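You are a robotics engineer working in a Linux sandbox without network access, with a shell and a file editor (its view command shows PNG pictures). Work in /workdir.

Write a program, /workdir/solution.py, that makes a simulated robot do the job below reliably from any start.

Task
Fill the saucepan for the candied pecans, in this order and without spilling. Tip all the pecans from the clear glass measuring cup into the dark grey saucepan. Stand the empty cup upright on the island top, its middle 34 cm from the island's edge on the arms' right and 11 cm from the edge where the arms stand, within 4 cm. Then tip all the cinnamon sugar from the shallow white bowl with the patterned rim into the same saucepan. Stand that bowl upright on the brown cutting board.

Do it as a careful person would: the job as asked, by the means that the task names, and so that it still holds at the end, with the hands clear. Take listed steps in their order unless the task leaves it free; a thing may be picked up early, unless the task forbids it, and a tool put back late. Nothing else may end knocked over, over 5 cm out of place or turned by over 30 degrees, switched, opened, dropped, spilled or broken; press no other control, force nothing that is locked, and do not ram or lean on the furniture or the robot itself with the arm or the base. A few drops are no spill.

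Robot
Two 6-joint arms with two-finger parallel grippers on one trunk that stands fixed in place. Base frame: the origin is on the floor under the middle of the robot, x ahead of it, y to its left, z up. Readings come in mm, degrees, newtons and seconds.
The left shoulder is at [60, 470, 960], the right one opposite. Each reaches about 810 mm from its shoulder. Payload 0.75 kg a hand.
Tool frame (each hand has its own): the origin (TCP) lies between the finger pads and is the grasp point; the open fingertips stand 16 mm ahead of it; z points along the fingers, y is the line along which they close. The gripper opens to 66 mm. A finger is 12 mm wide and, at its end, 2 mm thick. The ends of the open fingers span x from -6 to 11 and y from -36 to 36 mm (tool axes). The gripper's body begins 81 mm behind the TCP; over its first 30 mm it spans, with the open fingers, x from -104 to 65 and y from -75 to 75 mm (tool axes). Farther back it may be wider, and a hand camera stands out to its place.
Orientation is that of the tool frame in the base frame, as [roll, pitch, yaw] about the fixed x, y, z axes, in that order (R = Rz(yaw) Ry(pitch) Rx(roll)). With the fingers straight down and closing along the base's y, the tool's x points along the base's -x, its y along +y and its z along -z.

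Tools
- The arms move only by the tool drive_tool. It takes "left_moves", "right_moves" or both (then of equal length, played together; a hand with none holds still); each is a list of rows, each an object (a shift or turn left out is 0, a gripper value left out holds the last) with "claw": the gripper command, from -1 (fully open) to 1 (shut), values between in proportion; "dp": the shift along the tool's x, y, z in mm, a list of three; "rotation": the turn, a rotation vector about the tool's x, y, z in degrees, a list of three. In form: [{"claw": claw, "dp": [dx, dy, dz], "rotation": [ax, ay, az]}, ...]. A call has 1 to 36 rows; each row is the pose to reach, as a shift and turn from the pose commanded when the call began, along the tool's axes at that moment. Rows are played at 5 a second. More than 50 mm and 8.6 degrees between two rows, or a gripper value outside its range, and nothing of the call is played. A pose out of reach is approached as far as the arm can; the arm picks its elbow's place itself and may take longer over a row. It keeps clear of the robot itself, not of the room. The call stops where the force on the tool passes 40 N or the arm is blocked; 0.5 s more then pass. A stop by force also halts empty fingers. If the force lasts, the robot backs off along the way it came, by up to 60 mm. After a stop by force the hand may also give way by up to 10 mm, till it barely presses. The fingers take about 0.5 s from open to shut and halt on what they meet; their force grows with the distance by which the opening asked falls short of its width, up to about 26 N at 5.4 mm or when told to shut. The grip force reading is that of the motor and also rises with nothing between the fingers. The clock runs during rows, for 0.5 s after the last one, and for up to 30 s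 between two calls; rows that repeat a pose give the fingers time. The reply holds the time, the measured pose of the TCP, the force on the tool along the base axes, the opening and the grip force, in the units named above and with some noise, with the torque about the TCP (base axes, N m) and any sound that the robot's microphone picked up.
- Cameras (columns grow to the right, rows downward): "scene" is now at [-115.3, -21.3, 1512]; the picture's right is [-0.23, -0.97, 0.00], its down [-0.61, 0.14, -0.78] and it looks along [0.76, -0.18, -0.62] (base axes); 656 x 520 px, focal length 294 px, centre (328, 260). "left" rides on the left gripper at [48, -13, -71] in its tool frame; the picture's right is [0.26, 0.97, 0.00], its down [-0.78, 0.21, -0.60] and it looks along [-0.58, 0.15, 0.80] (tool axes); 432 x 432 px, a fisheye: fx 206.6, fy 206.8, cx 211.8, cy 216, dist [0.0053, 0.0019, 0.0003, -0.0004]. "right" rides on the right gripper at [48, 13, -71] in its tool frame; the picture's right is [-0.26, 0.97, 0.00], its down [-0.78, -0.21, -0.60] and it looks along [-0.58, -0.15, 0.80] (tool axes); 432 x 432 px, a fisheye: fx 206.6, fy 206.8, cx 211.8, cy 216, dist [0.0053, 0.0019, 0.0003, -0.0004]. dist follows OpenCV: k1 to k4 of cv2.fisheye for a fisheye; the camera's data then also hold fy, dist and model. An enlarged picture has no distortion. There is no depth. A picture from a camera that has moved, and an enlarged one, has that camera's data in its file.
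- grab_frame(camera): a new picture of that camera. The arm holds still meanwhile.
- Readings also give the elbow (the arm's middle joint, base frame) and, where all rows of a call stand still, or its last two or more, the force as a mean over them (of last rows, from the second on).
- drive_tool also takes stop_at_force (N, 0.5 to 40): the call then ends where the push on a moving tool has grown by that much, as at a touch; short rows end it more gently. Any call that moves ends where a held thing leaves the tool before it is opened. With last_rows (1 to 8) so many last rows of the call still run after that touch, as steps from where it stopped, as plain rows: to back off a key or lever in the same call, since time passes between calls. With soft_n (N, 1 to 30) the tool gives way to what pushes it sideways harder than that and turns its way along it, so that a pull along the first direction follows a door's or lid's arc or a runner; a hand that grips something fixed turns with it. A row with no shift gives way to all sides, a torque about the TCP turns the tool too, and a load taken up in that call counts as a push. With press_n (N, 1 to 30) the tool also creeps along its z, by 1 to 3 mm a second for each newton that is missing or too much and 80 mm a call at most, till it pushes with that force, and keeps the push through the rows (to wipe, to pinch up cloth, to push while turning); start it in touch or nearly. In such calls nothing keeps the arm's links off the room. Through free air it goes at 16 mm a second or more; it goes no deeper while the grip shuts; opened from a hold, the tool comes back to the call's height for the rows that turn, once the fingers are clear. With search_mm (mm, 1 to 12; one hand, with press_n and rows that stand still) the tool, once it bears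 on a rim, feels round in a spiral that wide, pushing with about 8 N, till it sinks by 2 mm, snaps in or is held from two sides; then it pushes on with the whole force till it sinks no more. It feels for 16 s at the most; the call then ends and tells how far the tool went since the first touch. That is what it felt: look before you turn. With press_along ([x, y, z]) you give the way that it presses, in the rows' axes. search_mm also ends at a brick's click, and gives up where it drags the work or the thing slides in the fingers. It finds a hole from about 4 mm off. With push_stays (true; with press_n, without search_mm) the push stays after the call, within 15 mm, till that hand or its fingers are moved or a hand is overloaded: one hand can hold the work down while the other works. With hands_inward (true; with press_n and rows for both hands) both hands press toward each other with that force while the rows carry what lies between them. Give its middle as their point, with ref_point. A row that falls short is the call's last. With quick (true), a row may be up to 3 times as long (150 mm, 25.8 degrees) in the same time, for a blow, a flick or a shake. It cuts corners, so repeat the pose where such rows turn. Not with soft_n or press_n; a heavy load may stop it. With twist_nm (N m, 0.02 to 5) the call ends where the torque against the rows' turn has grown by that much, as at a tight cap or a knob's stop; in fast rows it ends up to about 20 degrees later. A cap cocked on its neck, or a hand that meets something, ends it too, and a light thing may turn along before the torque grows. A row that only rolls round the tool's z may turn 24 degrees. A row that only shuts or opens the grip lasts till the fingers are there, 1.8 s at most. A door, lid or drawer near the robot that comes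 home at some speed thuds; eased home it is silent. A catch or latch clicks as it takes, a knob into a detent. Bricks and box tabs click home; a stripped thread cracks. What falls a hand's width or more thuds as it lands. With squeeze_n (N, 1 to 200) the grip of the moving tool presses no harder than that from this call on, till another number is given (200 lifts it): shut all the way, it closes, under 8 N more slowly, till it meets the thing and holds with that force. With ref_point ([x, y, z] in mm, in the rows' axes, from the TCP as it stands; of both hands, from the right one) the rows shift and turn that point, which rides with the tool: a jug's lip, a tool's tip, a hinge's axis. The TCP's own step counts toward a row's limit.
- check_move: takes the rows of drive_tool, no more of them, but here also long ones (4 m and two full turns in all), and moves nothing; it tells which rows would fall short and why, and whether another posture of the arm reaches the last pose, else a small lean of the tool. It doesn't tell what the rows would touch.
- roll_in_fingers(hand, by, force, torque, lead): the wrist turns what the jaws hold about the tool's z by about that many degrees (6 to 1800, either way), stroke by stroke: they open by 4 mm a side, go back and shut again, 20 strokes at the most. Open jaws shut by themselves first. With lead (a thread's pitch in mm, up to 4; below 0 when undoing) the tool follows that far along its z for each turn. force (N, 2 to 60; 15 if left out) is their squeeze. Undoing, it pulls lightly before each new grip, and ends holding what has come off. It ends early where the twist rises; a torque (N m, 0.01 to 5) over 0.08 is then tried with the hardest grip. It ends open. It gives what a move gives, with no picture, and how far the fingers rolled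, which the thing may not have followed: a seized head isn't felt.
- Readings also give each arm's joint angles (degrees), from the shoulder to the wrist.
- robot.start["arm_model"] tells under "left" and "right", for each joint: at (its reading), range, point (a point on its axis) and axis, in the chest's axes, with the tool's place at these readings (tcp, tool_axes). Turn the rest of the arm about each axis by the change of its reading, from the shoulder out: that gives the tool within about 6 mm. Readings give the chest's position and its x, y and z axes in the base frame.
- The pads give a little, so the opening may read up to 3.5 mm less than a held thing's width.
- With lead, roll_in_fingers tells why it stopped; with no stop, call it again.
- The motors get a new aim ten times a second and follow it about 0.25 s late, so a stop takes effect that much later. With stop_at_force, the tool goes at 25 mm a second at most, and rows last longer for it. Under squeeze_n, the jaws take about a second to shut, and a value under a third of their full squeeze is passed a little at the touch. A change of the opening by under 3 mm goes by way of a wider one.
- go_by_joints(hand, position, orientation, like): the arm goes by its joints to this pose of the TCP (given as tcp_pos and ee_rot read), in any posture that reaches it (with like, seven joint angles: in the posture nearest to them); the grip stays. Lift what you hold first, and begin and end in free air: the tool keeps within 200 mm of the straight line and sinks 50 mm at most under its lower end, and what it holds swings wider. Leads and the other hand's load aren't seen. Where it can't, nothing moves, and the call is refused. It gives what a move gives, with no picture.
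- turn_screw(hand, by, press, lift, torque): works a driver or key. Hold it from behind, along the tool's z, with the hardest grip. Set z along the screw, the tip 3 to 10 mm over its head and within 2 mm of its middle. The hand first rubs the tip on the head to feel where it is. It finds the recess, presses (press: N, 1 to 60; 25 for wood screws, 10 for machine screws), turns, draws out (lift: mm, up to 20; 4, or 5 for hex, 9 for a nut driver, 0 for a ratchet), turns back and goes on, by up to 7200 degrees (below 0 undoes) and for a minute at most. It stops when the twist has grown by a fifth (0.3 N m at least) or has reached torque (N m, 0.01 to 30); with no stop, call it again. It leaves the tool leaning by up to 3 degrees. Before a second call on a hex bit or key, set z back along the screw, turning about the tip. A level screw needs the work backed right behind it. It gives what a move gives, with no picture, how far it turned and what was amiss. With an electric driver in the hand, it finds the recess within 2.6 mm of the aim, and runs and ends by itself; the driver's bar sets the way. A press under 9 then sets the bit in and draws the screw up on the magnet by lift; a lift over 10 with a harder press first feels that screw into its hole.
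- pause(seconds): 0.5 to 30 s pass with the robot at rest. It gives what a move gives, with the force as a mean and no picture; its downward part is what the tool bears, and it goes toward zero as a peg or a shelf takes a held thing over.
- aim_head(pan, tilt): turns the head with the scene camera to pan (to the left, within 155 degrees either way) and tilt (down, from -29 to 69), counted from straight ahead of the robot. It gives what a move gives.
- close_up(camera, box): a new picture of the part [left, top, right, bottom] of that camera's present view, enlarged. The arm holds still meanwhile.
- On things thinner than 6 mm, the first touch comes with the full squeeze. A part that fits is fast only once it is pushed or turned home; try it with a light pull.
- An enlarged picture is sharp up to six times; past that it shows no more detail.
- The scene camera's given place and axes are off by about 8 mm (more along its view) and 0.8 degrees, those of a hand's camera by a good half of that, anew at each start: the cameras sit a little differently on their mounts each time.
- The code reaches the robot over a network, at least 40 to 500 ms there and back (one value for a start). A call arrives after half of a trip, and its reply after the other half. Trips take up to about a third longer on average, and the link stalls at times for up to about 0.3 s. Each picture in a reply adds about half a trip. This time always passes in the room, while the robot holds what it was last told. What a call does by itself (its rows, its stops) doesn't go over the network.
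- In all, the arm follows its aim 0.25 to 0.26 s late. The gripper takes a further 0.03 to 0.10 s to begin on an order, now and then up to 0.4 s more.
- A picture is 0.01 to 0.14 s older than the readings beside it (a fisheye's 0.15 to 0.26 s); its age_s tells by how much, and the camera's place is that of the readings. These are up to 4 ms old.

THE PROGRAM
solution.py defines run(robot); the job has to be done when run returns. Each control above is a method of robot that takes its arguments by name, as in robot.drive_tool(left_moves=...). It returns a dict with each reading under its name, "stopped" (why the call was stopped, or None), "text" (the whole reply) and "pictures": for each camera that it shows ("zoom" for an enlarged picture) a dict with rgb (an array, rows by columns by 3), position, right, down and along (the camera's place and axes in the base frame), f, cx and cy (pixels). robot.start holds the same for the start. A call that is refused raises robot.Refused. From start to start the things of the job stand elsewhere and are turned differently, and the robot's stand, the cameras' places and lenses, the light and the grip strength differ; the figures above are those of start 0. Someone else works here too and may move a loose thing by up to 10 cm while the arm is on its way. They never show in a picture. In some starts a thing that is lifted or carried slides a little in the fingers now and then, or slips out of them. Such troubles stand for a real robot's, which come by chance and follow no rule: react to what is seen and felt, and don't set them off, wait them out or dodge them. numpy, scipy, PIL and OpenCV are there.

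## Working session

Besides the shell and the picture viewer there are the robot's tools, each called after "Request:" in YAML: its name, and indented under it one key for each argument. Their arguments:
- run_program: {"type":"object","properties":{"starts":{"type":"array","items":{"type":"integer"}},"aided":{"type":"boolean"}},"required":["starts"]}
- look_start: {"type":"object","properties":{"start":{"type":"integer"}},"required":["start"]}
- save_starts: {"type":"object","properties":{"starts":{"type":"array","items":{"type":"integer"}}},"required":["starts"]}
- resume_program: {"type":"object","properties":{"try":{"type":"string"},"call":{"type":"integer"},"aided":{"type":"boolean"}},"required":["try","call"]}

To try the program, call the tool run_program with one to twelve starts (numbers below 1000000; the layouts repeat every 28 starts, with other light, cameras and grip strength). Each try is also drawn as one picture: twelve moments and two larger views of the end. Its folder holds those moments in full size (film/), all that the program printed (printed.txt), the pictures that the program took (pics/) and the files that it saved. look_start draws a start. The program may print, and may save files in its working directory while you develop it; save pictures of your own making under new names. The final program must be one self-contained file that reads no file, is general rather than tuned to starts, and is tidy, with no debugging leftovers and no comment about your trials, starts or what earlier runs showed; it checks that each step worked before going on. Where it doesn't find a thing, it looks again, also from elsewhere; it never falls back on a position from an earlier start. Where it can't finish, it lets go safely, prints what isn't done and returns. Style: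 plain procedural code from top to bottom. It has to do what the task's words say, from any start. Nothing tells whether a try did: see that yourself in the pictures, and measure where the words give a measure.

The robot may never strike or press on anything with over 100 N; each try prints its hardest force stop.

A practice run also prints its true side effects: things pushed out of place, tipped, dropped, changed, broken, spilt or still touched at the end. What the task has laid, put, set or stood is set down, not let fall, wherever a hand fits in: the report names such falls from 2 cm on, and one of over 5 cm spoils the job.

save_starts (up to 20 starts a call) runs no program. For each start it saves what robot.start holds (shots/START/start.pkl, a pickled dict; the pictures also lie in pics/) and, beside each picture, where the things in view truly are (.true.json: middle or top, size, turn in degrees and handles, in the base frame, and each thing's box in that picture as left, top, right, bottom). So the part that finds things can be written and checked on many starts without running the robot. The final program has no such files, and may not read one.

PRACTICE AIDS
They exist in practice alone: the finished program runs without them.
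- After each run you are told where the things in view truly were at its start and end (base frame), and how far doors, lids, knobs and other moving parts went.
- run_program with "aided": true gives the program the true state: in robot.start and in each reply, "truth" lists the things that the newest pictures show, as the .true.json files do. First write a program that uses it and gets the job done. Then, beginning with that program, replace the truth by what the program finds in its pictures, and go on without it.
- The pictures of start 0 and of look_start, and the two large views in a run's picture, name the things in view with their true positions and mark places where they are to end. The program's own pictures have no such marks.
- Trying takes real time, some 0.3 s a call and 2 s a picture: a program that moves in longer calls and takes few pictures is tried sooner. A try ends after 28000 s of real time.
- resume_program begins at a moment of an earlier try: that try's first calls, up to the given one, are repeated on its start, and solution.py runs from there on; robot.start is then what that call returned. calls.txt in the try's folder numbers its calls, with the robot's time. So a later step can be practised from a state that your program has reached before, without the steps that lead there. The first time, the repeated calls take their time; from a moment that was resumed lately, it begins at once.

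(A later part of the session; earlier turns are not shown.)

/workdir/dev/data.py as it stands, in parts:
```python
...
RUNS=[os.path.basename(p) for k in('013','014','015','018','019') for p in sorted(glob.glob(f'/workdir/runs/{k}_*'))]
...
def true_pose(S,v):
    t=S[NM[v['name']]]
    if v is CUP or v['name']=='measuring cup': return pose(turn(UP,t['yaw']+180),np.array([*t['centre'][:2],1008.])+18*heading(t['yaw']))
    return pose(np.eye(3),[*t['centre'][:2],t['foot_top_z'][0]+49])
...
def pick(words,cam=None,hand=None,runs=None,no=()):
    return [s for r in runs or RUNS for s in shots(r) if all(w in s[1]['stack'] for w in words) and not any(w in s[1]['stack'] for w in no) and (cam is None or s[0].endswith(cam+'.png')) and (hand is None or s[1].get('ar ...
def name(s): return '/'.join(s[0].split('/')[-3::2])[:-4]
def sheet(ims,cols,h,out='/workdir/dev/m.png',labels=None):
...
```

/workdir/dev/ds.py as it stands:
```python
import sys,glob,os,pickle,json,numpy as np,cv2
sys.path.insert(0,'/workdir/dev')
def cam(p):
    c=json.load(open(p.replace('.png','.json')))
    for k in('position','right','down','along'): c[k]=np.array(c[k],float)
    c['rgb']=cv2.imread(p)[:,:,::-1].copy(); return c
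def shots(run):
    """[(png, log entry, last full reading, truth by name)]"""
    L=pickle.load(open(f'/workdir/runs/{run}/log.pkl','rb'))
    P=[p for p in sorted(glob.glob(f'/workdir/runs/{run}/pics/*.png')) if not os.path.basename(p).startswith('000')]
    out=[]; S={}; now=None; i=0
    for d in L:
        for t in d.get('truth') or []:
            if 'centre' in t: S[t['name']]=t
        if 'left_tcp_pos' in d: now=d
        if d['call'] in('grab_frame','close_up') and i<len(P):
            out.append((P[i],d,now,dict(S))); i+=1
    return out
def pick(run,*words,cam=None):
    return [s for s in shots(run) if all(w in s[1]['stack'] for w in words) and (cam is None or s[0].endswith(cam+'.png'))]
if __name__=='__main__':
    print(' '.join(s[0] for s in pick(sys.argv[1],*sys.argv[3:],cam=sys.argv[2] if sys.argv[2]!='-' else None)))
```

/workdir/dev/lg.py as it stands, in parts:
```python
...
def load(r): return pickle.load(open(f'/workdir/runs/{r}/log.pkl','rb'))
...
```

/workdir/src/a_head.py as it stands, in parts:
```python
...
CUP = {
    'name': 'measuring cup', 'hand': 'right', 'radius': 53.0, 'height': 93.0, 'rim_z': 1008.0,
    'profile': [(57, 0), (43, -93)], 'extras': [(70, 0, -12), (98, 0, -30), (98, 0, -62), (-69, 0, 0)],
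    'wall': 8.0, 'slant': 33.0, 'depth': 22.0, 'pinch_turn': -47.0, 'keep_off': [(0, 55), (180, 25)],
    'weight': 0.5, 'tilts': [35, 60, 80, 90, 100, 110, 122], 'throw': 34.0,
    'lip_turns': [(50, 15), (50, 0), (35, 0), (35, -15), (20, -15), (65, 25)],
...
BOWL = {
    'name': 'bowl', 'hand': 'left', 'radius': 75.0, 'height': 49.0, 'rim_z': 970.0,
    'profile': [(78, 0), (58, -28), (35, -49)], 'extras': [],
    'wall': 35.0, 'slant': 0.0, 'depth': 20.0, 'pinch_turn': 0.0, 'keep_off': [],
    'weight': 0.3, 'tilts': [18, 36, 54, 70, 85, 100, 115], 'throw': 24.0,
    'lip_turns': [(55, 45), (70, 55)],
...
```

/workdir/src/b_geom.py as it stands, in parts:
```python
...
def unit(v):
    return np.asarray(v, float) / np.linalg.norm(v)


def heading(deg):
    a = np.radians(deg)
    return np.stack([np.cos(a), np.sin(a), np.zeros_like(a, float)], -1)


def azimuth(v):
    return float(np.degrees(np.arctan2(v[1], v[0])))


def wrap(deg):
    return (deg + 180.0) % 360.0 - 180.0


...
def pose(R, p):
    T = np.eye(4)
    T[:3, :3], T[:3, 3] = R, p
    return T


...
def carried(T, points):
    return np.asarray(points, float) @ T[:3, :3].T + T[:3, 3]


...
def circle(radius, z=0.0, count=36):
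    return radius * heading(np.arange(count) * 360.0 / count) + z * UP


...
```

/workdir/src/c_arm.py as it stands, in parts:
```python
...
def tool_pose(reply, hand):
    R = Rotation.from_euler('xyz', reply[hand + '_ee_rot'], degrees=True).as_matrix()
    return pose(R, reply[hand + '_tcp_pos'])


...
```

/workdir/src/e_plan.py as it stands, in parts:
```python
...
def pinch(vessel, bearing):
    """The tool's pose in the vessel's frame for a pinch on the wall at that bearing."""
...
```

View /workdir/dev/m.png

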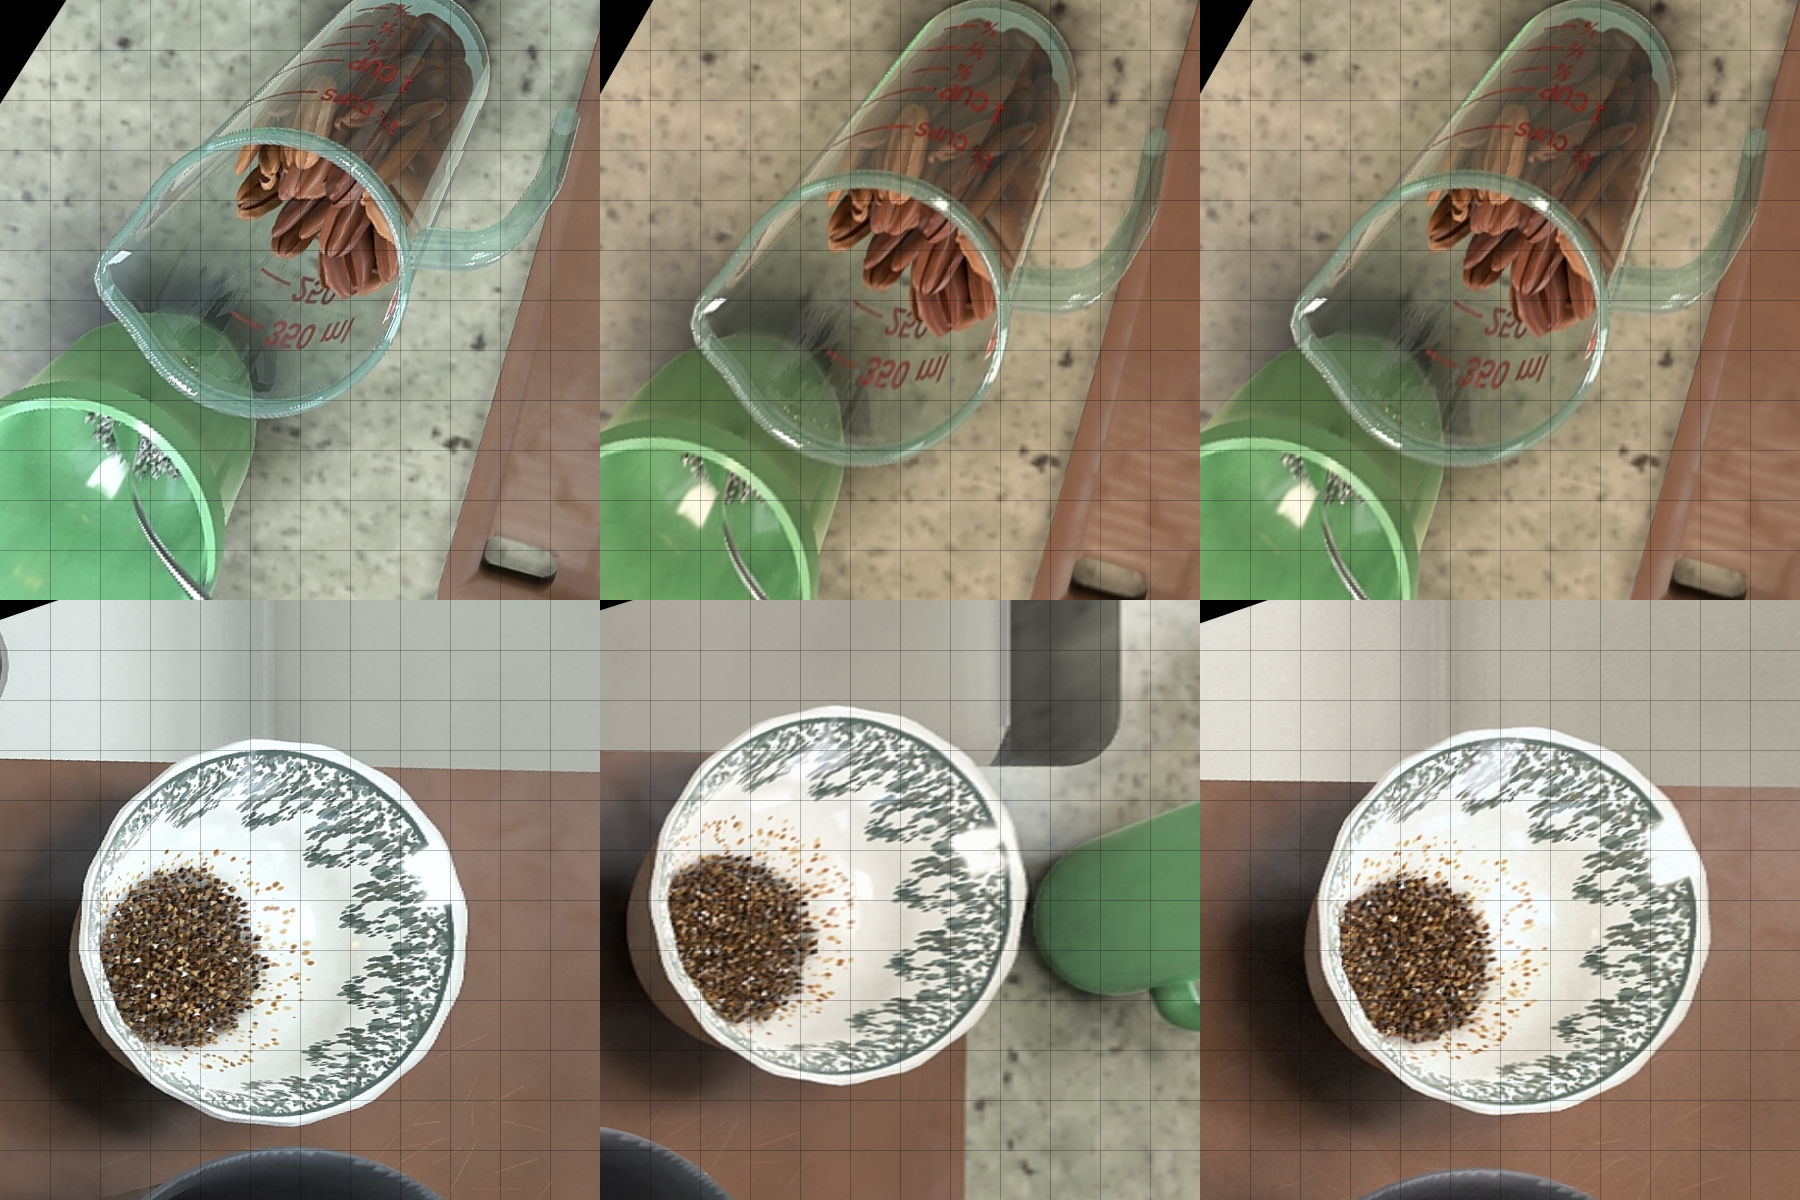

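```bash
cd /workdir
cat > src/d1_match.py <<'E'
# ---------------------------------------------------------------- matching models to pictures

def project(cam, points):
    d = np.asarray(points, float) - cam['position']
    x, y, z = d @ cam['right'], d @ cam['down'], d @ cam['along']
    if cam.get('model') == 'fisheye':
        r = np.hypot(x, y) + 1e-9
        a = np.arctan2(r, z)
        s = a * np.polyval([*cam['dist'][::-1], 1.0], a * a) / r
    else:
        s = 1.0 / np.maximum(z, 1.0)
    return np.stack([cam['cx'] + cam['f'] * s * x, cam['cy'] + cam.get('fy', cam['f']) * s * y], -1)


def sample(cam, image, points):
    """The image's values at rows of points in space; 0 outside the picture."""
    return cv2.remap(image, project(cam, points).astype(np.float32), None, cv2.INTER_LINEAR)


def blurred(image, pixels):
    return cv2.GaussianBlur(image, (0, 0), pixels)


def disc(pixels):
    return cv2.getStructuringElement(cv2.MORPH_ELLIPSE, (2 * int(pixels / 2) + 3,) * 2)


def ramp(values, low, high):
    return np.clip((values - low) / (high - low), 0.0, 1.0)


def tones(cam):
    """Logarithms of red, green and blue: their contrasts don't depend on exposure or colour cast."""
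    return np.moveaxis(np.log(blurred(cam['rgb'].astype(np.float32), 0.8) + 25.0), 2, 0)


def glass_edges(cam, scale):
    """Narrow bands that are a little greener than what lies on either side."""
    red, green, _ = tones(cam)
    tint = green - red
    tint = np.clip(tint - np.median(tint[green > np.log(110.0)]), -0.06, None)
    return ramp(cv2.morphologyEx(tint, cv2.MORPH_TOPHAT, disc(11.0 * scale)), 0.015, 0.07) * ramp(tint, 0.33, 0.22)


def china_pattern(cam, scale):
    """Fine dark marks, not brown, on white."""
    red, green, blue = tones(cam)
    ground = cv2.morphologyEx(blue, cv2.MORPH_CLOSE, disc(9.0 * scale))
    white = np.percentile(ground, 97)
    tint = green - red - np.median((green - red)[blue > white - 0.2])
    return ramp(ground - blue, 0.03, 0.25) * ramp(ground - white, -0.45, -0.25) * ramp(tint, -0.03, 0.0)


def template(*groups):
    """Points and weights from groups of (points, weight of the whole group)."""
    return np.vstack([p for p, _ in groups]), np.concatenate([np.full(len(p), w / len(p)) for p, w in groups])


def cup_template():
    bearings = np.arange(0.0, 360.0, 5.0)
    radii = np.minimum(55.0 / np.cos(np.radians(np.clip(np.abs(bearings - 180.0) - 35.0, None, 0.0))), 65.0)
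    handle = [(66, 0, -11), (74, 0, -11), (82, 0, -13), (89, 0, -19), (93, 0, -28), (95, 0, -40), (96, 0, -52)]
    return template((radii[:, None] * heading(bearings), 0.9), (np.array(handle, float), 0.1))


def bowl_template():
    return template((circle(71.3, -2.0, 48), 0.6), (circle(66.0, -9.0, 48), 0.4),
                    (circle(75.0, 0.0, 48), -0.6), (circle(81.0, 0.0, 24), -0.2), (circle(47.0, -33.0, 24), -0.2))


def match(cam, evidence, model, guess, spread, pivot=None):
    """The pose near guess at which the model's points gather the most evidence, and how much that is.

    spread bounds the shifts along and the turns about the axes of pivot, which is the guess itself by default.
    """
    pivot = guess if pivot is None else pivot
    points, weights = carried(np.linalg.inv(pivot) @ guess, model[0]), model[1]
    scale = cam['f'] / np.linalg.norm(guess[:3, 3] - cam['position'])
    image = evidence(cam, scale).astype(np.float32)
    spread, rng = np.array(spread, float), np.random.default_rng(0)

    def motions(trials):
        tilts = Rotation.from_rotvec(trials[:, 3:] * spread[3:] * [1, 1, 0], degrees=True)
        spins = Rotation.from_rotvec(trials[:, 3:] * spread[3:] * [0, 0, 1], degrees=True)
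        return pivot[:3, :3] @ (tilts * spins).as_matrix(), carried(pivot, trials[:, :3] * spread[:3])

    def merit(trials, view):
        R, p = motions(trials)
        gathered = sample(cam, view, points @ R.transpose(0, 2, 1) + p[:, None]) @ weights
        return gathered * (1.0 - 0.03 * (trials ** 2).sum(axis=1)) - (np.abs(trials).max(axis=1) > 1.0)

    trials = rng.uniform(-1, 1, (6000, 6)) * (spread > 0)
    for mm, keep in ((4.0, 120), (2.0, 60), (0.8, 40)):
        view = blurred(image, max(mm * scale, 0.6))
        merits = merit(trials, view)
        order = np.argsort(-merits)[:keep]
        trials, merits = trials[order], merits[order]
        for _ in range(30):
            a, b = rng.integers(keep, size=(2, keep))
            leader = np.argsort(-merits)[rng.integers(keep // 6, size=keep)]
            jitter = rng.normal(size=trials.shape) * (spread > 0) * 0.3 * mm / np.maximum(spread, 4.0)
            bred = trials + rng.random((keep, 1)) ** 2 * (trials[leader] - trials + trials[a] - trials[b]) + jitter
            bred_merits = merit(bred, view)
            better = bred_merits > merits
            trials[better], merits[better] = bred[better], bred_merits[better]
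    R, p = motions(trials[[merits.argmax()]])
    return pose(R[0], p[0]) @ np.linalg.inv(pivot) @ guess, float(merits.max())
E
cd dev; cat >> data.py <<'E'
for f in sorted(glob.glob('/workdir/src/d*.py')): exec(open(f).read())
def draw(c,V,model,base=None):
    im=np.ascontiguousarray(c['rgb'].copy() if base is None else np.dstack([np.uint8(np.clip(base,0,1)*255)]*3))
    for u,w in zip(project(c,carried(V,model[0])),model[1]):
        if np.abs(u).max()<5000: cv2.circle(im,(int(round(u[0]*4)),int(round(u[1]*4))),5,(255,0,255) if w>0 else (0,120,255),-1,cv2.LINE_AA,2)
    return im
def tilt_of(V): return np.degrees(np.arccos(np.clip(V[2,2],-1,1)))
E
cat > t5.py <<'E'
from data import *
import time
ims=[];lab=[]
for v,hand,ev,M in ((CUP,'right',glass_edges,cup_template()),(BOWL,'left',china_pattern,bowl_template())):
  for words,cam,no in ((['find_vessel'],'zoom',()),(['hover_over','see_vessel'],hand,()),(['see_vessel'],hand,['hover_over'])):
    for k,s in enumerate(pick(words,cam,hand,no=no)[::15][:3]):
        c=ds.cam(s[0]); W=true_pose(s[3],v); t=time.time()
        V,sc=match(c,ev,M,W,[100,100,0,0,0,180*(v is CUP)] if cam=='zoom' else [50,50,25,8,8,30*(v is CUP)])
        print(name(s),round(sc,2),V[:3,3]-W[:3,3],tilt_of(V).round(1),round(wrap(azimuth(V[:3,0])-azimuth(W[:3,0]))),round(time.time()-t,2))
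        ims+= [draw(c,V,M),draw(c,V,(np.zeros((0,3)),[]),ev(c,c['f']/np.linalg.norm(W[:3,3]-c['position'])))]
        if cam!='zoom': ims[-2:]=[i[:260,:330] for i in ims[-2:]]
sheet(ims,6,250)
E
python3 t5.py
```

```text
013_start0/003_zoom 0.91 [ -8.75 -15.41   0.  ] 0.0 1 0.25
015_start13/003_zoom 0.64 [-13.59  12.12   0.  ] 0.0 4 0.17
018_start2/003_zoom 0.88 [  7.1 -20.6   0. ] 0.0 0 0.17
013_start0/005_right 0.96 [13.53  9.18 -8.18] 0.7 2 0.17
015_start13/005_right 0.97 [ 7.32  6.   -8.49] 1.2 1 0.17
018_start2/005_right 0.94 [ 3.55 -8.71 -6.29] 0.9 0 0.14
013_start0/008_right 0.86 [  9.68   4.48 -10.76] 1.5 1 0.19
015_start13/008_right 0.9 [  3.47   1.64 -11.02] 1.2 -2 0.17
018_start2/009_right 0.9 [ 3.98 -5.94 -7.57] 1.0 0 0.17
013_start0/075_zoom 0.58 [-10.98 -12.82   0.  ] 0.0 0 0.33
015_start14/070_zoom 0.56 [1.79 0.69 0.  ] 0.0 0 0.24
018_start10/069_zoom 0.43 [ 7.96 -3.29  0.  ] 0.0 0 0.25
013_start0/077_left 0.55 [-4.82  0.99  1.5 ] 2.9 0 0.31
015_start14/072_left 0.47 [-1.22 -4.31 10.77] 2.9 0 0.3
018_start10/071_left 0.43 [-2.36 -1.93 11.5 ] 3.0 0 0.26
013_start0/080_left 0.5 [-6.51  4.25 -1.28] 2.4 0 0.26
015_start14/076_left 0.47 [-7.15 -3.35 11.54] 1.9 0 0.29
018_start10/076_left 0.49 [-7.24 -4.99 10.98] 2.6 0 0.33
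```

View /workdir/dev/m.png

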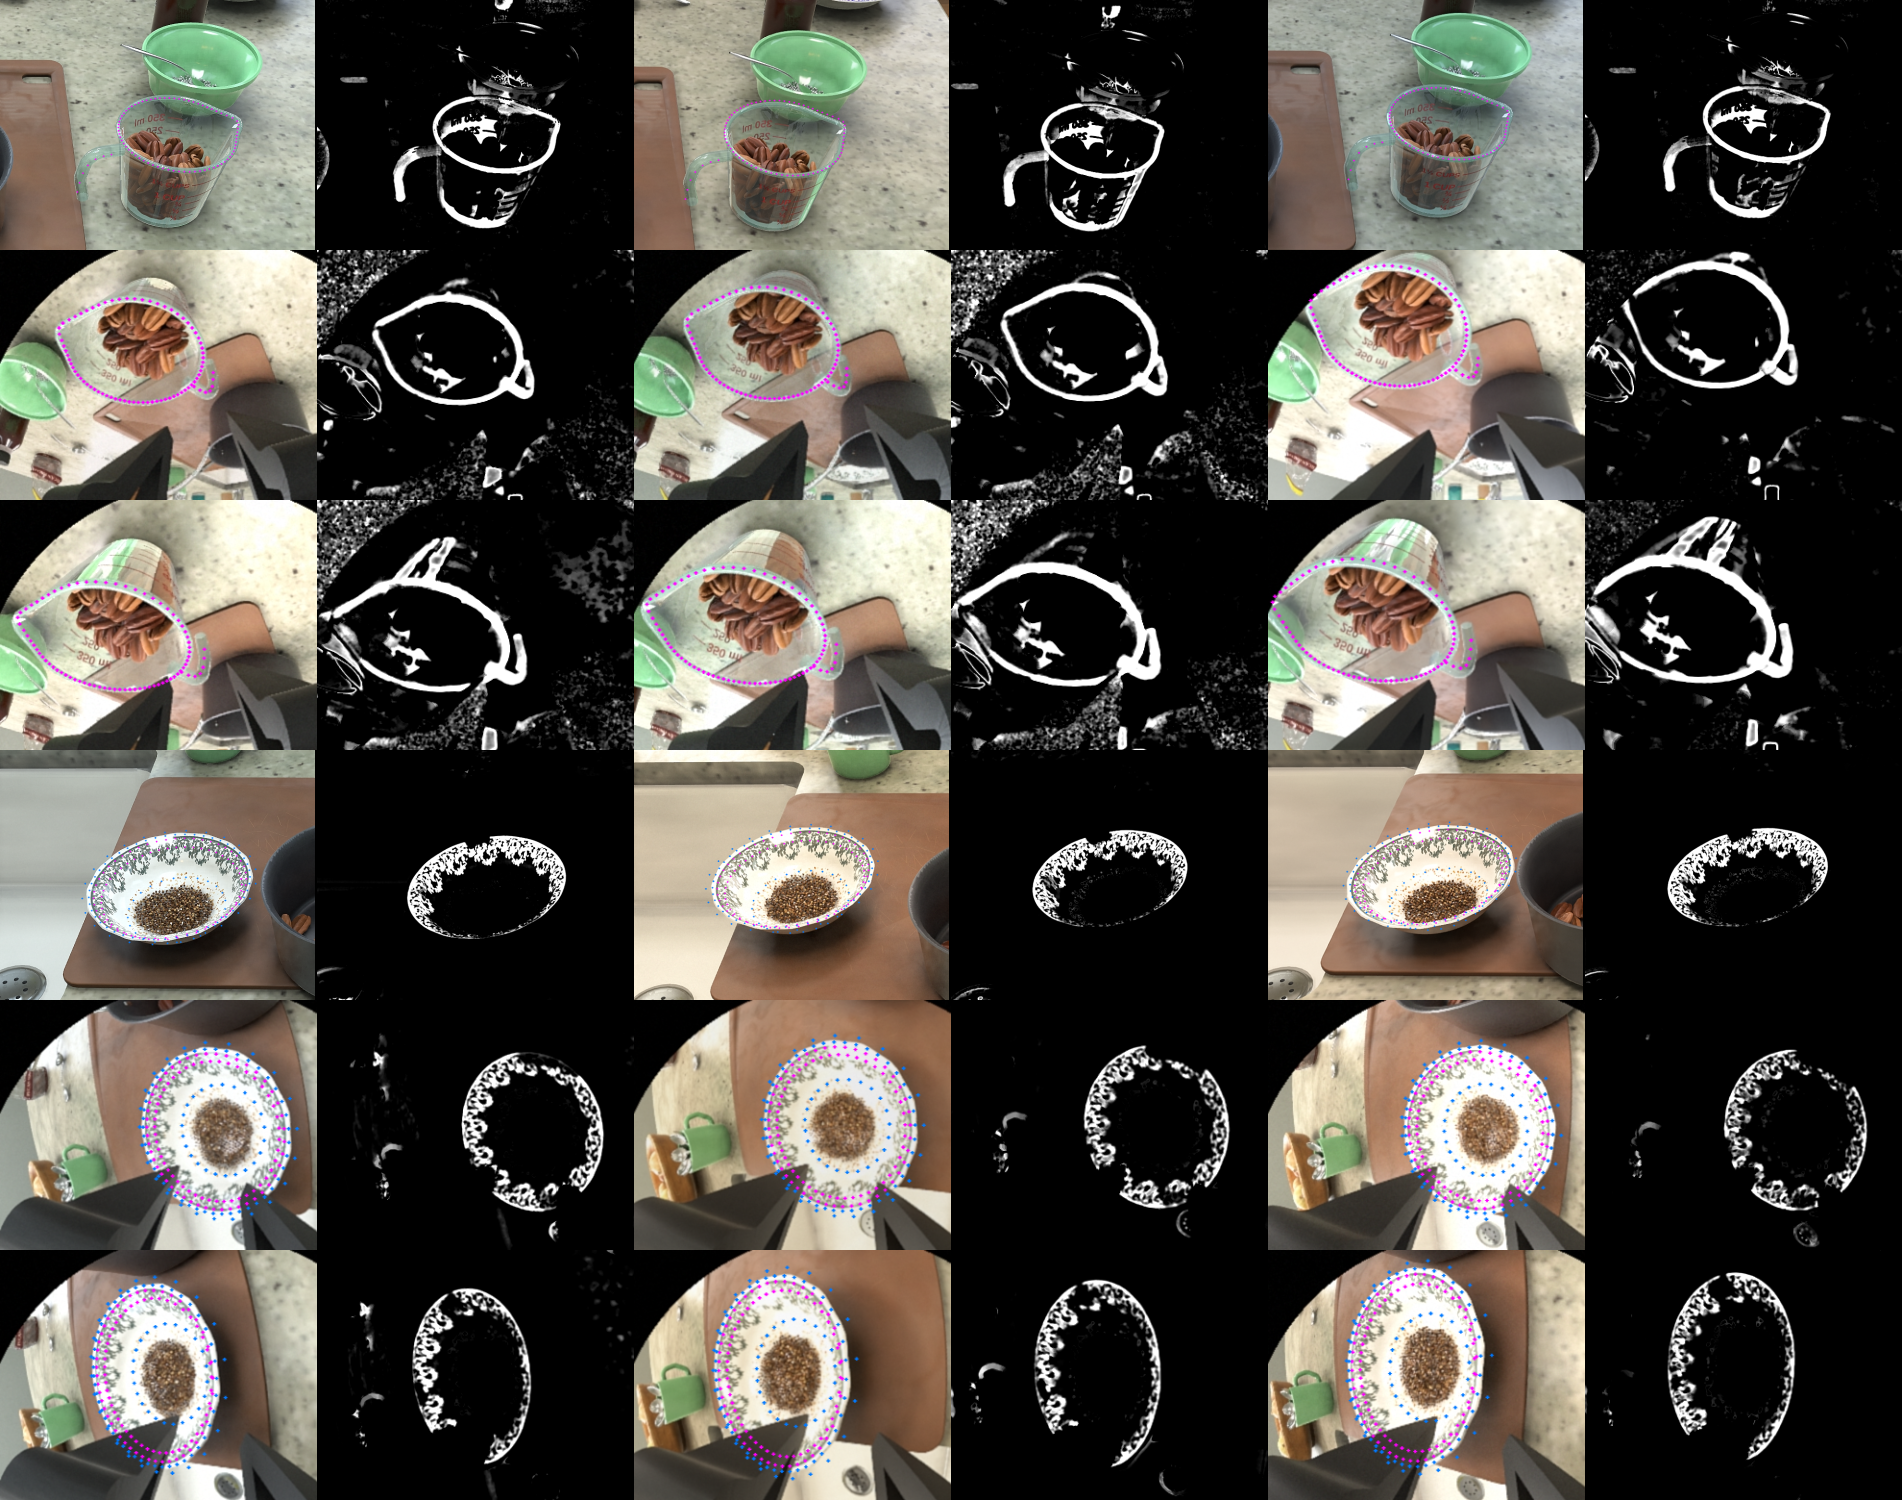

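```bash
cd /workdir; python3 - <<'E'
s=open('src/d1_match.py').read()
a=s.index("    trials = rng.uniform"); b=s.index("    R, p = motions(trials[[")
s=s[:a]+'''    trials = rng.uniform(-1, 1, (12000, 6)) * (spread > 0)
    for mm, keep in ((4.0, 200), (2.0, 90), (0.8, 48)):
        view = blurred(image, max(mm * scale, 0.6))
        merits = merit(trials, view)
        order = np.argsort(-merits)[:keep]
        trials, merits = trials[order], merits[order]
        for _ in range(40):
            a, b = rng.integers(keep, size=(2, keep))
            leader = np.argsort(-merits)[rng.integers(keep // 6, size=keep)]
            pull = (trials[leader] - trials + trials[a] - trials[b]) * (rng.random((keep, 6)) < 0.8)
            jitter = rng.normal(size=trials.shape) * (spread > 0) * mm / np.maximum(spread, 4.0)
            bred = trials + rng.random((keep, 1)) * (pull + 0.3 * jitter)
            bred_merits = merit(bred, view)
            better = bred_merits > merits
            trials[better], merits[better] = bred[better], bred_merits[better]
'''+s[b:]
s=s.replace("(1.0 - 0.03 * (trials ** 2).sum(axis=1))","(1.0 - 0.02 * (trials ** 2).sum(axis=1))")
open('src/d1_match.py','w').write(s)
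E
cd dev; cat > t6.py <<'E'
from data import *
import time
for v,hand,ev,M in ((CUP,'right',glass_edges,cup_template()),(BOWL,'left',china_pattern,bowl_template())):
  R={k:[] for k in('zoom','zoomz','hover','poised')}
  for r in RUNS:
    if r in('015_start10','015_start17') and v is BOWL: continue
    z=pick(['find_vessel'],'zoom',hand,[r]); h=pick(['hover_over','see_vessel'],hand,hand,[r]); p=pick(['see_vessel'],hand,hand,[r],no=['hover_over'])
    if not(z and h and p): continue
    for key,s,sp in (('zoom',z[0],[100,100,0,0,0,180]),('zoomz',z[0],[60,60,40,0,0,20]),('hover',h[0],[60,60,25,8,8,30]),('poised',p[0],[25,25,20,8,8,20])):
        c=ds.cam(s[0]); W=true_pose(s[3],v); sp[5]*=v is CUP
        V,sc=match(c,ev,M,W,sp); b=azimuth(c['position']-W[:3,3]) if False else (60 if v is CUP else 160)
        g=pinch(v,b)[:3,3]
        R[key].append([sc,*(V[:3,3]-W[:3,3]),*(carried(V,g)-carried(W,g)),*np.degrees(V[:2,2]),wrap(azimuth(V[:3,0])-azimuth(W[:3,0]))])
  for k,a in R.items():
    a=np.array(a); print(v['name'],k,len(a),'minscore',np.sort(a[:,0])[:4],'\n  mean',a.mean(0),'\n  std ',a.std(0))
  d=np.array(R['hover'])-np.array(R['poised']); print(' hover-poised',d.mean(0),d.std(0))
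E
time python3 t6.py
```

```text
measuring cup zoom 41 minscore [0.61 0.64 0.67 0.69] 
  mean [ 0.84  0.72 -2.83  0.    0.34 -3.9   0.    0.    0.    1.29] 
  std  [ 0.08 12.56 10.62  0.   12.78 10.    0.    0.    0.    1.26]
measuring cup zoomz 41 minscore [0.84 0.84 0.84 0.86] 
  mean [ 0.89  4.75 -4.27 -3.95  4.43 -5.15 -3.95  0.    0.    1.06] 
  std  [ 0.02  7.31  8.51 10.45  7.3   8.46 10.45  0.    0.    0.54]
measuring cup hover 41 minscore [0.61 0.8  0.82 0.83] 
  mean [ 0.92  2.94 -1.04 -5.3   2.96 -0.83 -5.03  0.25 -0.13 -0.24] 
  std  [0.07 4.39 6.24 2.81 4.49 6.84 2.92 1.49 1.71 1.98]
measuring cup poised 41 minscore [0.82 0.83 0.84 0.85] 
  mean [ 0.88  1.96 -2.63 -6.53  2.75 -1.13 -6.75 -0.47 -0.39 -1.71] 
  std  [0.02 4.03 3.85 3.61 3.88 4.37 3.56 1.51 1.62 2.38]
 hover-poised [0.04 0.98 1.58 1.24 0.22 0.29 1.73 0.72 0.26 1.47] [0.06 2.08 3.9  1.86 2.11 3.57 2.14 0.83 1.03 1.58]
bowl zoom 38 minscore [0.32 0.34 0.34 0.35] 
  mean [ 0.48 -1.62  1.69  0.   -1.62  1.69  0.    0.    0.    0.  ] 
  std  [ 0.09 16.47  9.78  0.   16.47  9.78  0.    0.    0.    0.  ]
bowl zoomz 38 minscore [0.44 0.48 0.52 0.55] 
  mean [  0.6  -15.57  -3.35  10.44 -15.57  -3.35  10.44   0.     0.     0.  ] 
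  std  [ 0.04  8.18  9.11 10.23  8.18  9.11 10.23  0.    0.    0.  ]
bowl hover 38 minscore [0.19 0.34 0.38 0.39] 
  mean [ 0.47  1.06 -0.8  -2.33  1.1  -1.13 -2.78 -0.05  1.1  -0.02] 
  std  [0.07 4.54 3.82 6.65 4.76 3.92 5.76 1.76 2.83 0.07]
bowl poised 38 minscore [0.26 0.27 0.3  0.31] 
  mean [ 0.41 -2.06  1.76 -3.3  -2.15  1.61 -3.05  0.41  0.54 -0.03] 
  std  [0.07 3.75 5.93 7.11 3.75 5.45 5.81 2.01 2.57 0.07]
 hover-poised [ 0.06  3.12 -2.56  0.97  3.25 -2.74  0.28 -0.47  0.56  0.01] [0.07 2.84 5.01 1.54 2.85 5.1  1.94 0.65 0.69 0.02]
real	1m33.284s
user	1m52.712s
sys	0m13.511s
```

```bash
cd /workdir/dev; cat > t7.py <<'E'
from data import *
ims=[];lab=[]
for hand in('left','right'):
  for r in RUNS[::7][:6]:
    p=f'/workdir/runs/{r}/pics/000_{hand}.png'; c=ds.cam(p); L=pickle.load(open(f'/workdir/runs/{r}/log.pkl','rb'))[0]
    T=tool_pose(L,hand); w=L[hand+'_gripper_width']/2
    pts=np.array([(x,y,z) for y in(-w,w) for x,z in((0,16),(5,16),(-5,16),(0,0),(0,-20))],float)
    ims.append(draw(c,T,(pts,np.ones(len(pts))))[100:300,60:380])
for hand in('left','right'):
  for s in pick(['hover_over','see_vessel'],hand)[::7][:6]:
    c=ds.cam(s[0]); L=s[2]; T=tool_pose(L,hand); w=L[hand+'_gripper_width']/2
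    pts=np.array([(x,y,z) for y in(-w,w) for x,z in((0,16),(5,16),(-5,16),(0,0),(0,-20))],float)
    ims.append(draw(c,T,(pts,np.ones(len(pts))))[100:300,60:380])
sheet(ims,4,290)
E
python3 t7.py
```

```text
(no output)
```

View /workdir/dev/m.png

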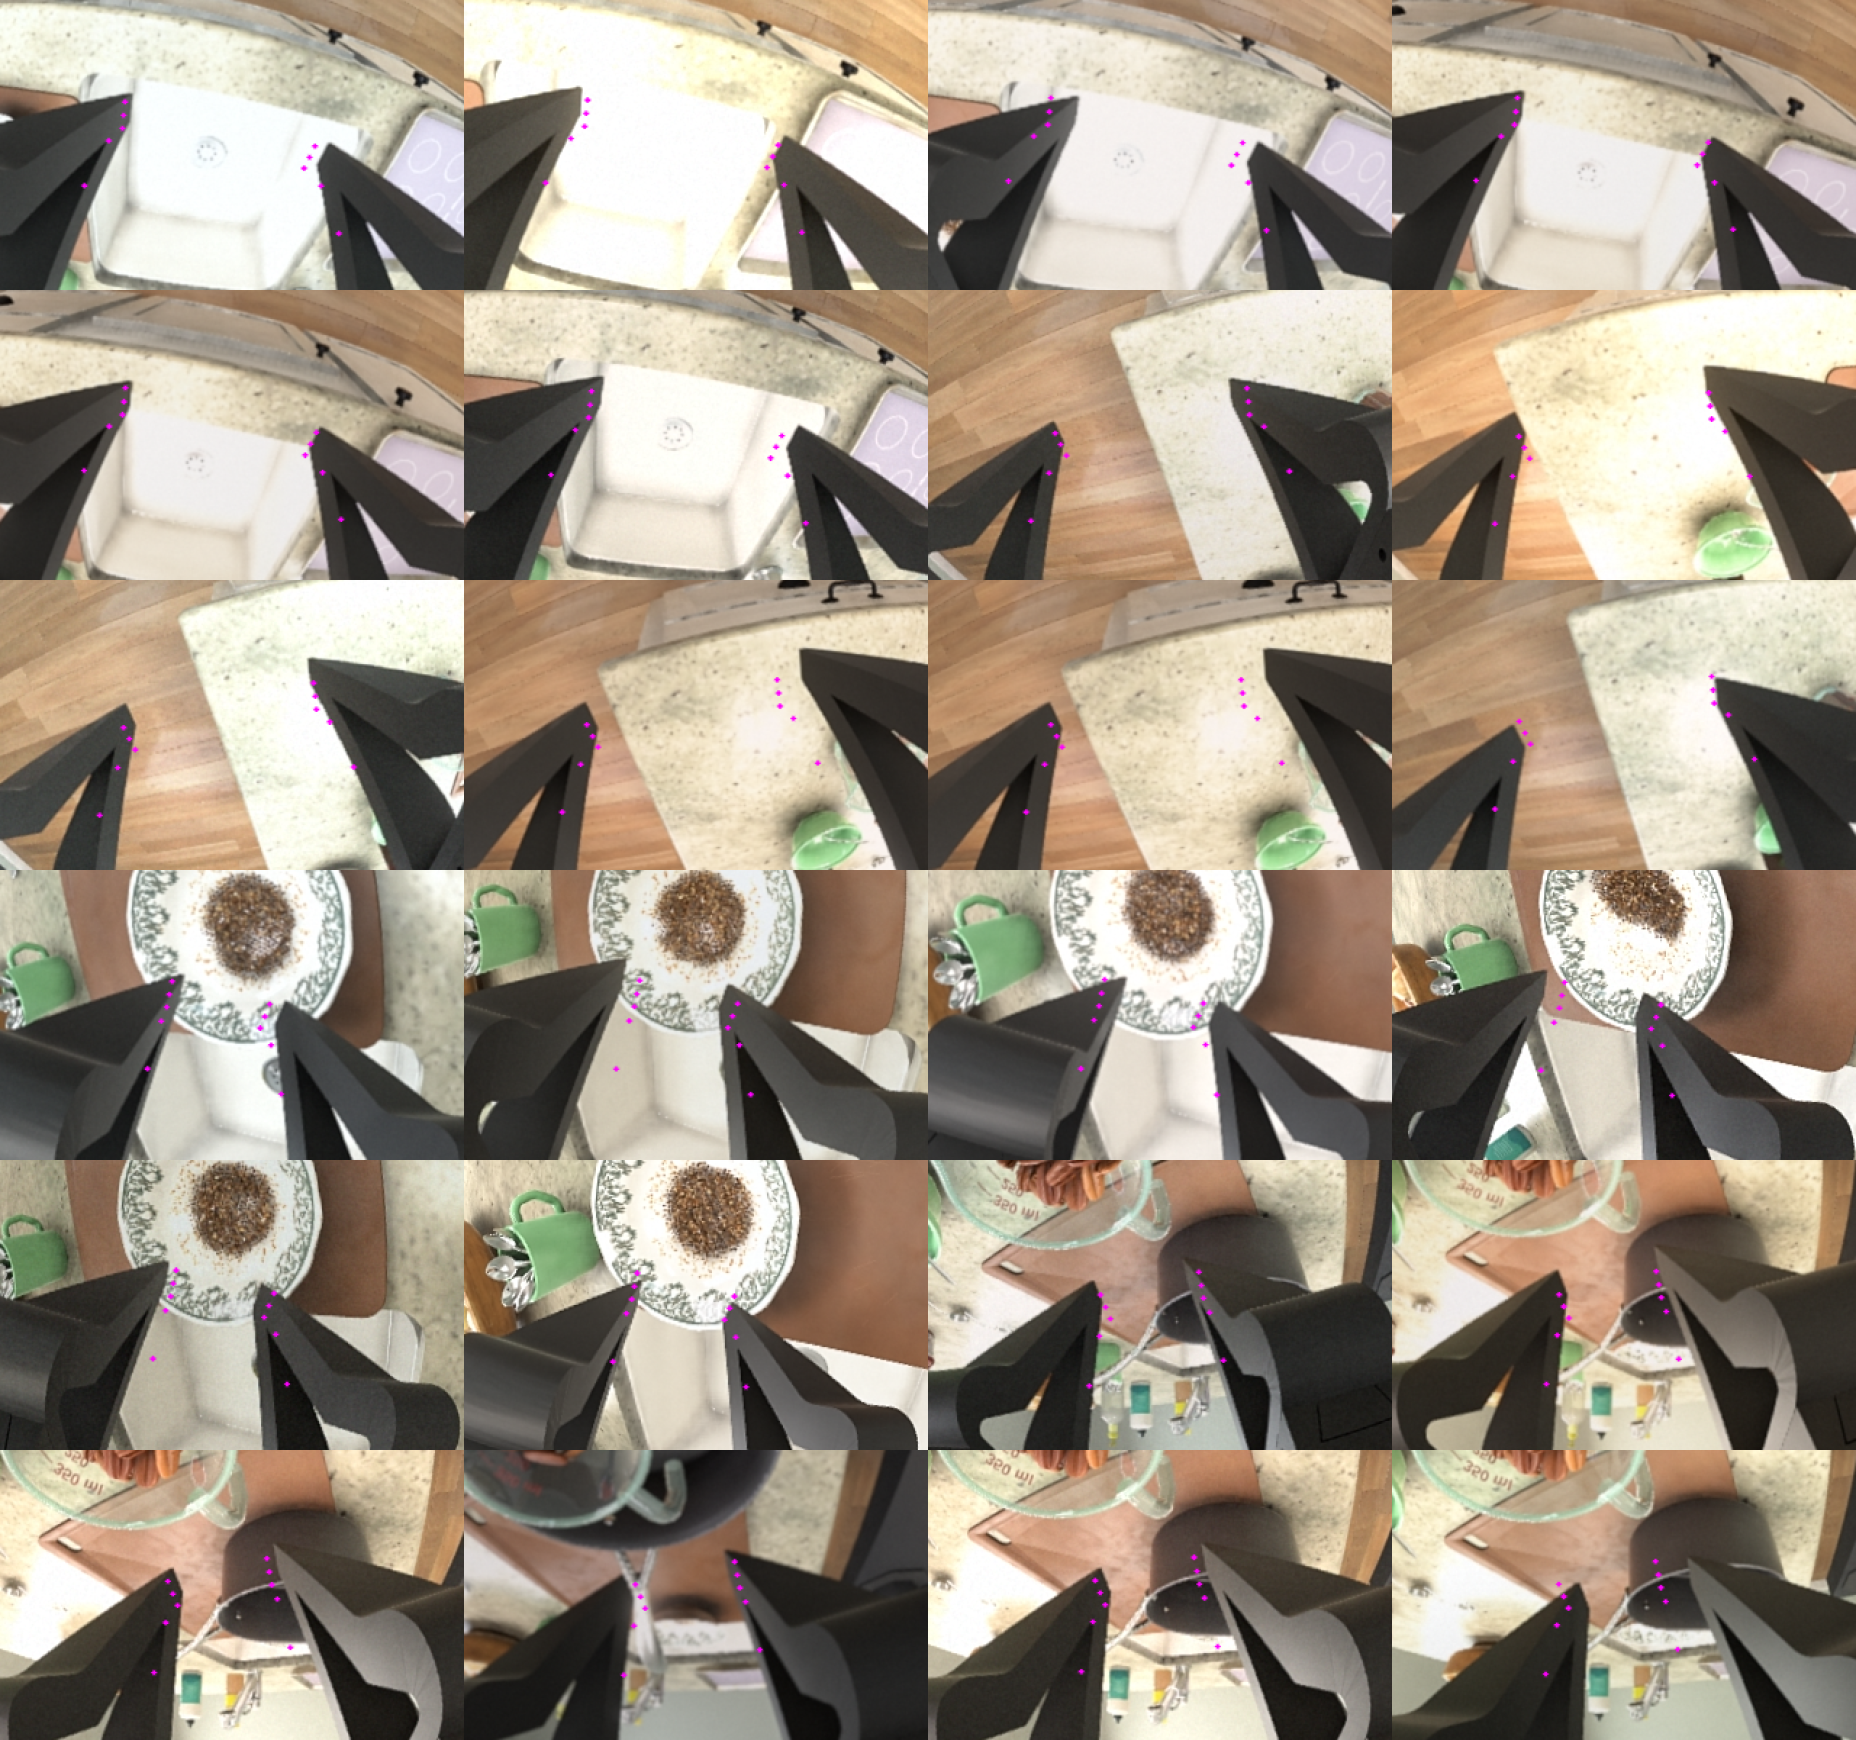

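```bash
cd /workdir/dev; cat > t8.py <<'E'
from data import *
def tips(cam,T,w,TIP):
    red=blurred(cam['rgb'][...,0].astype(np.float32),0.7)
    out=[]
    for side in(-1,1):
        tip,root=project(cam,carried(T,[(TIP[0],side*(w+TIP[1]),TIP[2]),(0,side*(w+12),-10)]))
        rows,cols=np.indices(red.shape)
        near=np.hypot(cols-tip[0],rows-tip[1])<38
        dark=np.percentile(red[np.hypot(cols-root[0],rows-root[1])<30],20); light=np.percentile(red[near],70)
        mask=cv2.morphologyEx(np.uint8(near&(red<(dark+light)/2)),cv2.MORPH_OPEN,np.ones((2,2)))
        n,labels,stats,_=cv2.connectedComponentsWithStats(mask)
        P=np.argwhere(labels==1+stats[1:,4].argmax())[:,::-1]
        out.append(P[(P@unit(tip-root)).argmax()])
    return np.array(out,float)
D=[]
for r in RUNS:
    L=pickle.load(open(f'/workdir/runs/{r}/log.pkl','rb'))[0]
    for hand in('left','right'):
        c=ds.cam(f'/workdir/runs/{r}/pics/000_{hand}.png'); T=tool_pose(L,hand); w=L[hand+'_gripper_width']/2
        D.append((r,hand,c,T,w,tips(c,T,w,(6,1,16))))
def solve(c,T,w,U,TIP):
    f=lambda d:(project(c,carried(T,np.array([(TIP[0],s*(w+TIP[1]),TIP[2]) for s in(-1,1)])-d))-U).ravel()
    r=least_squares(f,np.zeros(3)); return r.x,np.linalg.norm(r.fun)
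for TIP in((6,1,16),(6,0,16),(7,0,16)):
  for hand in('left','right'):
    A=np.array([[*x,e] for x,e in(solve(*d[2:],TIP) for d in D if d[1]==hand)])
    print(TIP,hand,'mean',A.mean(0),'std',A.std(0),'max',np.abs(A).max(0))
pickle.dump({(d[0],d[1]):solve(*d[2:],(6,1,16))[0] for d in D},open('mounts.pkl','wb'))
ims=[]
for d in D[:80:2][:20]+D[1:80:2][:20]:
    im=d[2]['rgb'].copy()
    for u in d[5]: cv2.circle(im,tuple(int(x) for x in u),2,(255,0,255),-1)
    ims.append(im[120:240,100:340])
sheet(ims,8,115)
E
python3 t8.py
```

```text
(6, 1, 16) left mean [-0.23 -0.02 -2.65  0.94] std [3.76 3.15 5.15 2.51] max [11.07  9.07 12.63 16.61]
(6, 1, 16) right mean [-0.85 -0.33 -2.59  0.52] std [3.19 3.29 4.4  0.43] max [ 8.79  8.27 11.59  1.68]
(6, 0, 16) left mean [-1.46  0.36 -0.04  0.94] std [3.65 3.05 5.   2.51] max [12.    8.45  9.76 16.61]
(6, 0, 16) right mean [-2.06 -0.69  0.01  0.52] std [3.1  3.2  4.27 0.43] max [ 9.74  8.4  10.38  1.68]
(7, 0, 16) left mean [-0.46  0.36 -0.04  0.94] std [3.65 3.05 5.   2.51] max [11.    8.45  9.76 16.61]
(7, 0, 16) right mean [-1.06 -0.69  0.01  0.52] std [3.1  3.2  4.27 0.43] max [ 8.74  8.4  10.38  1.68]
```

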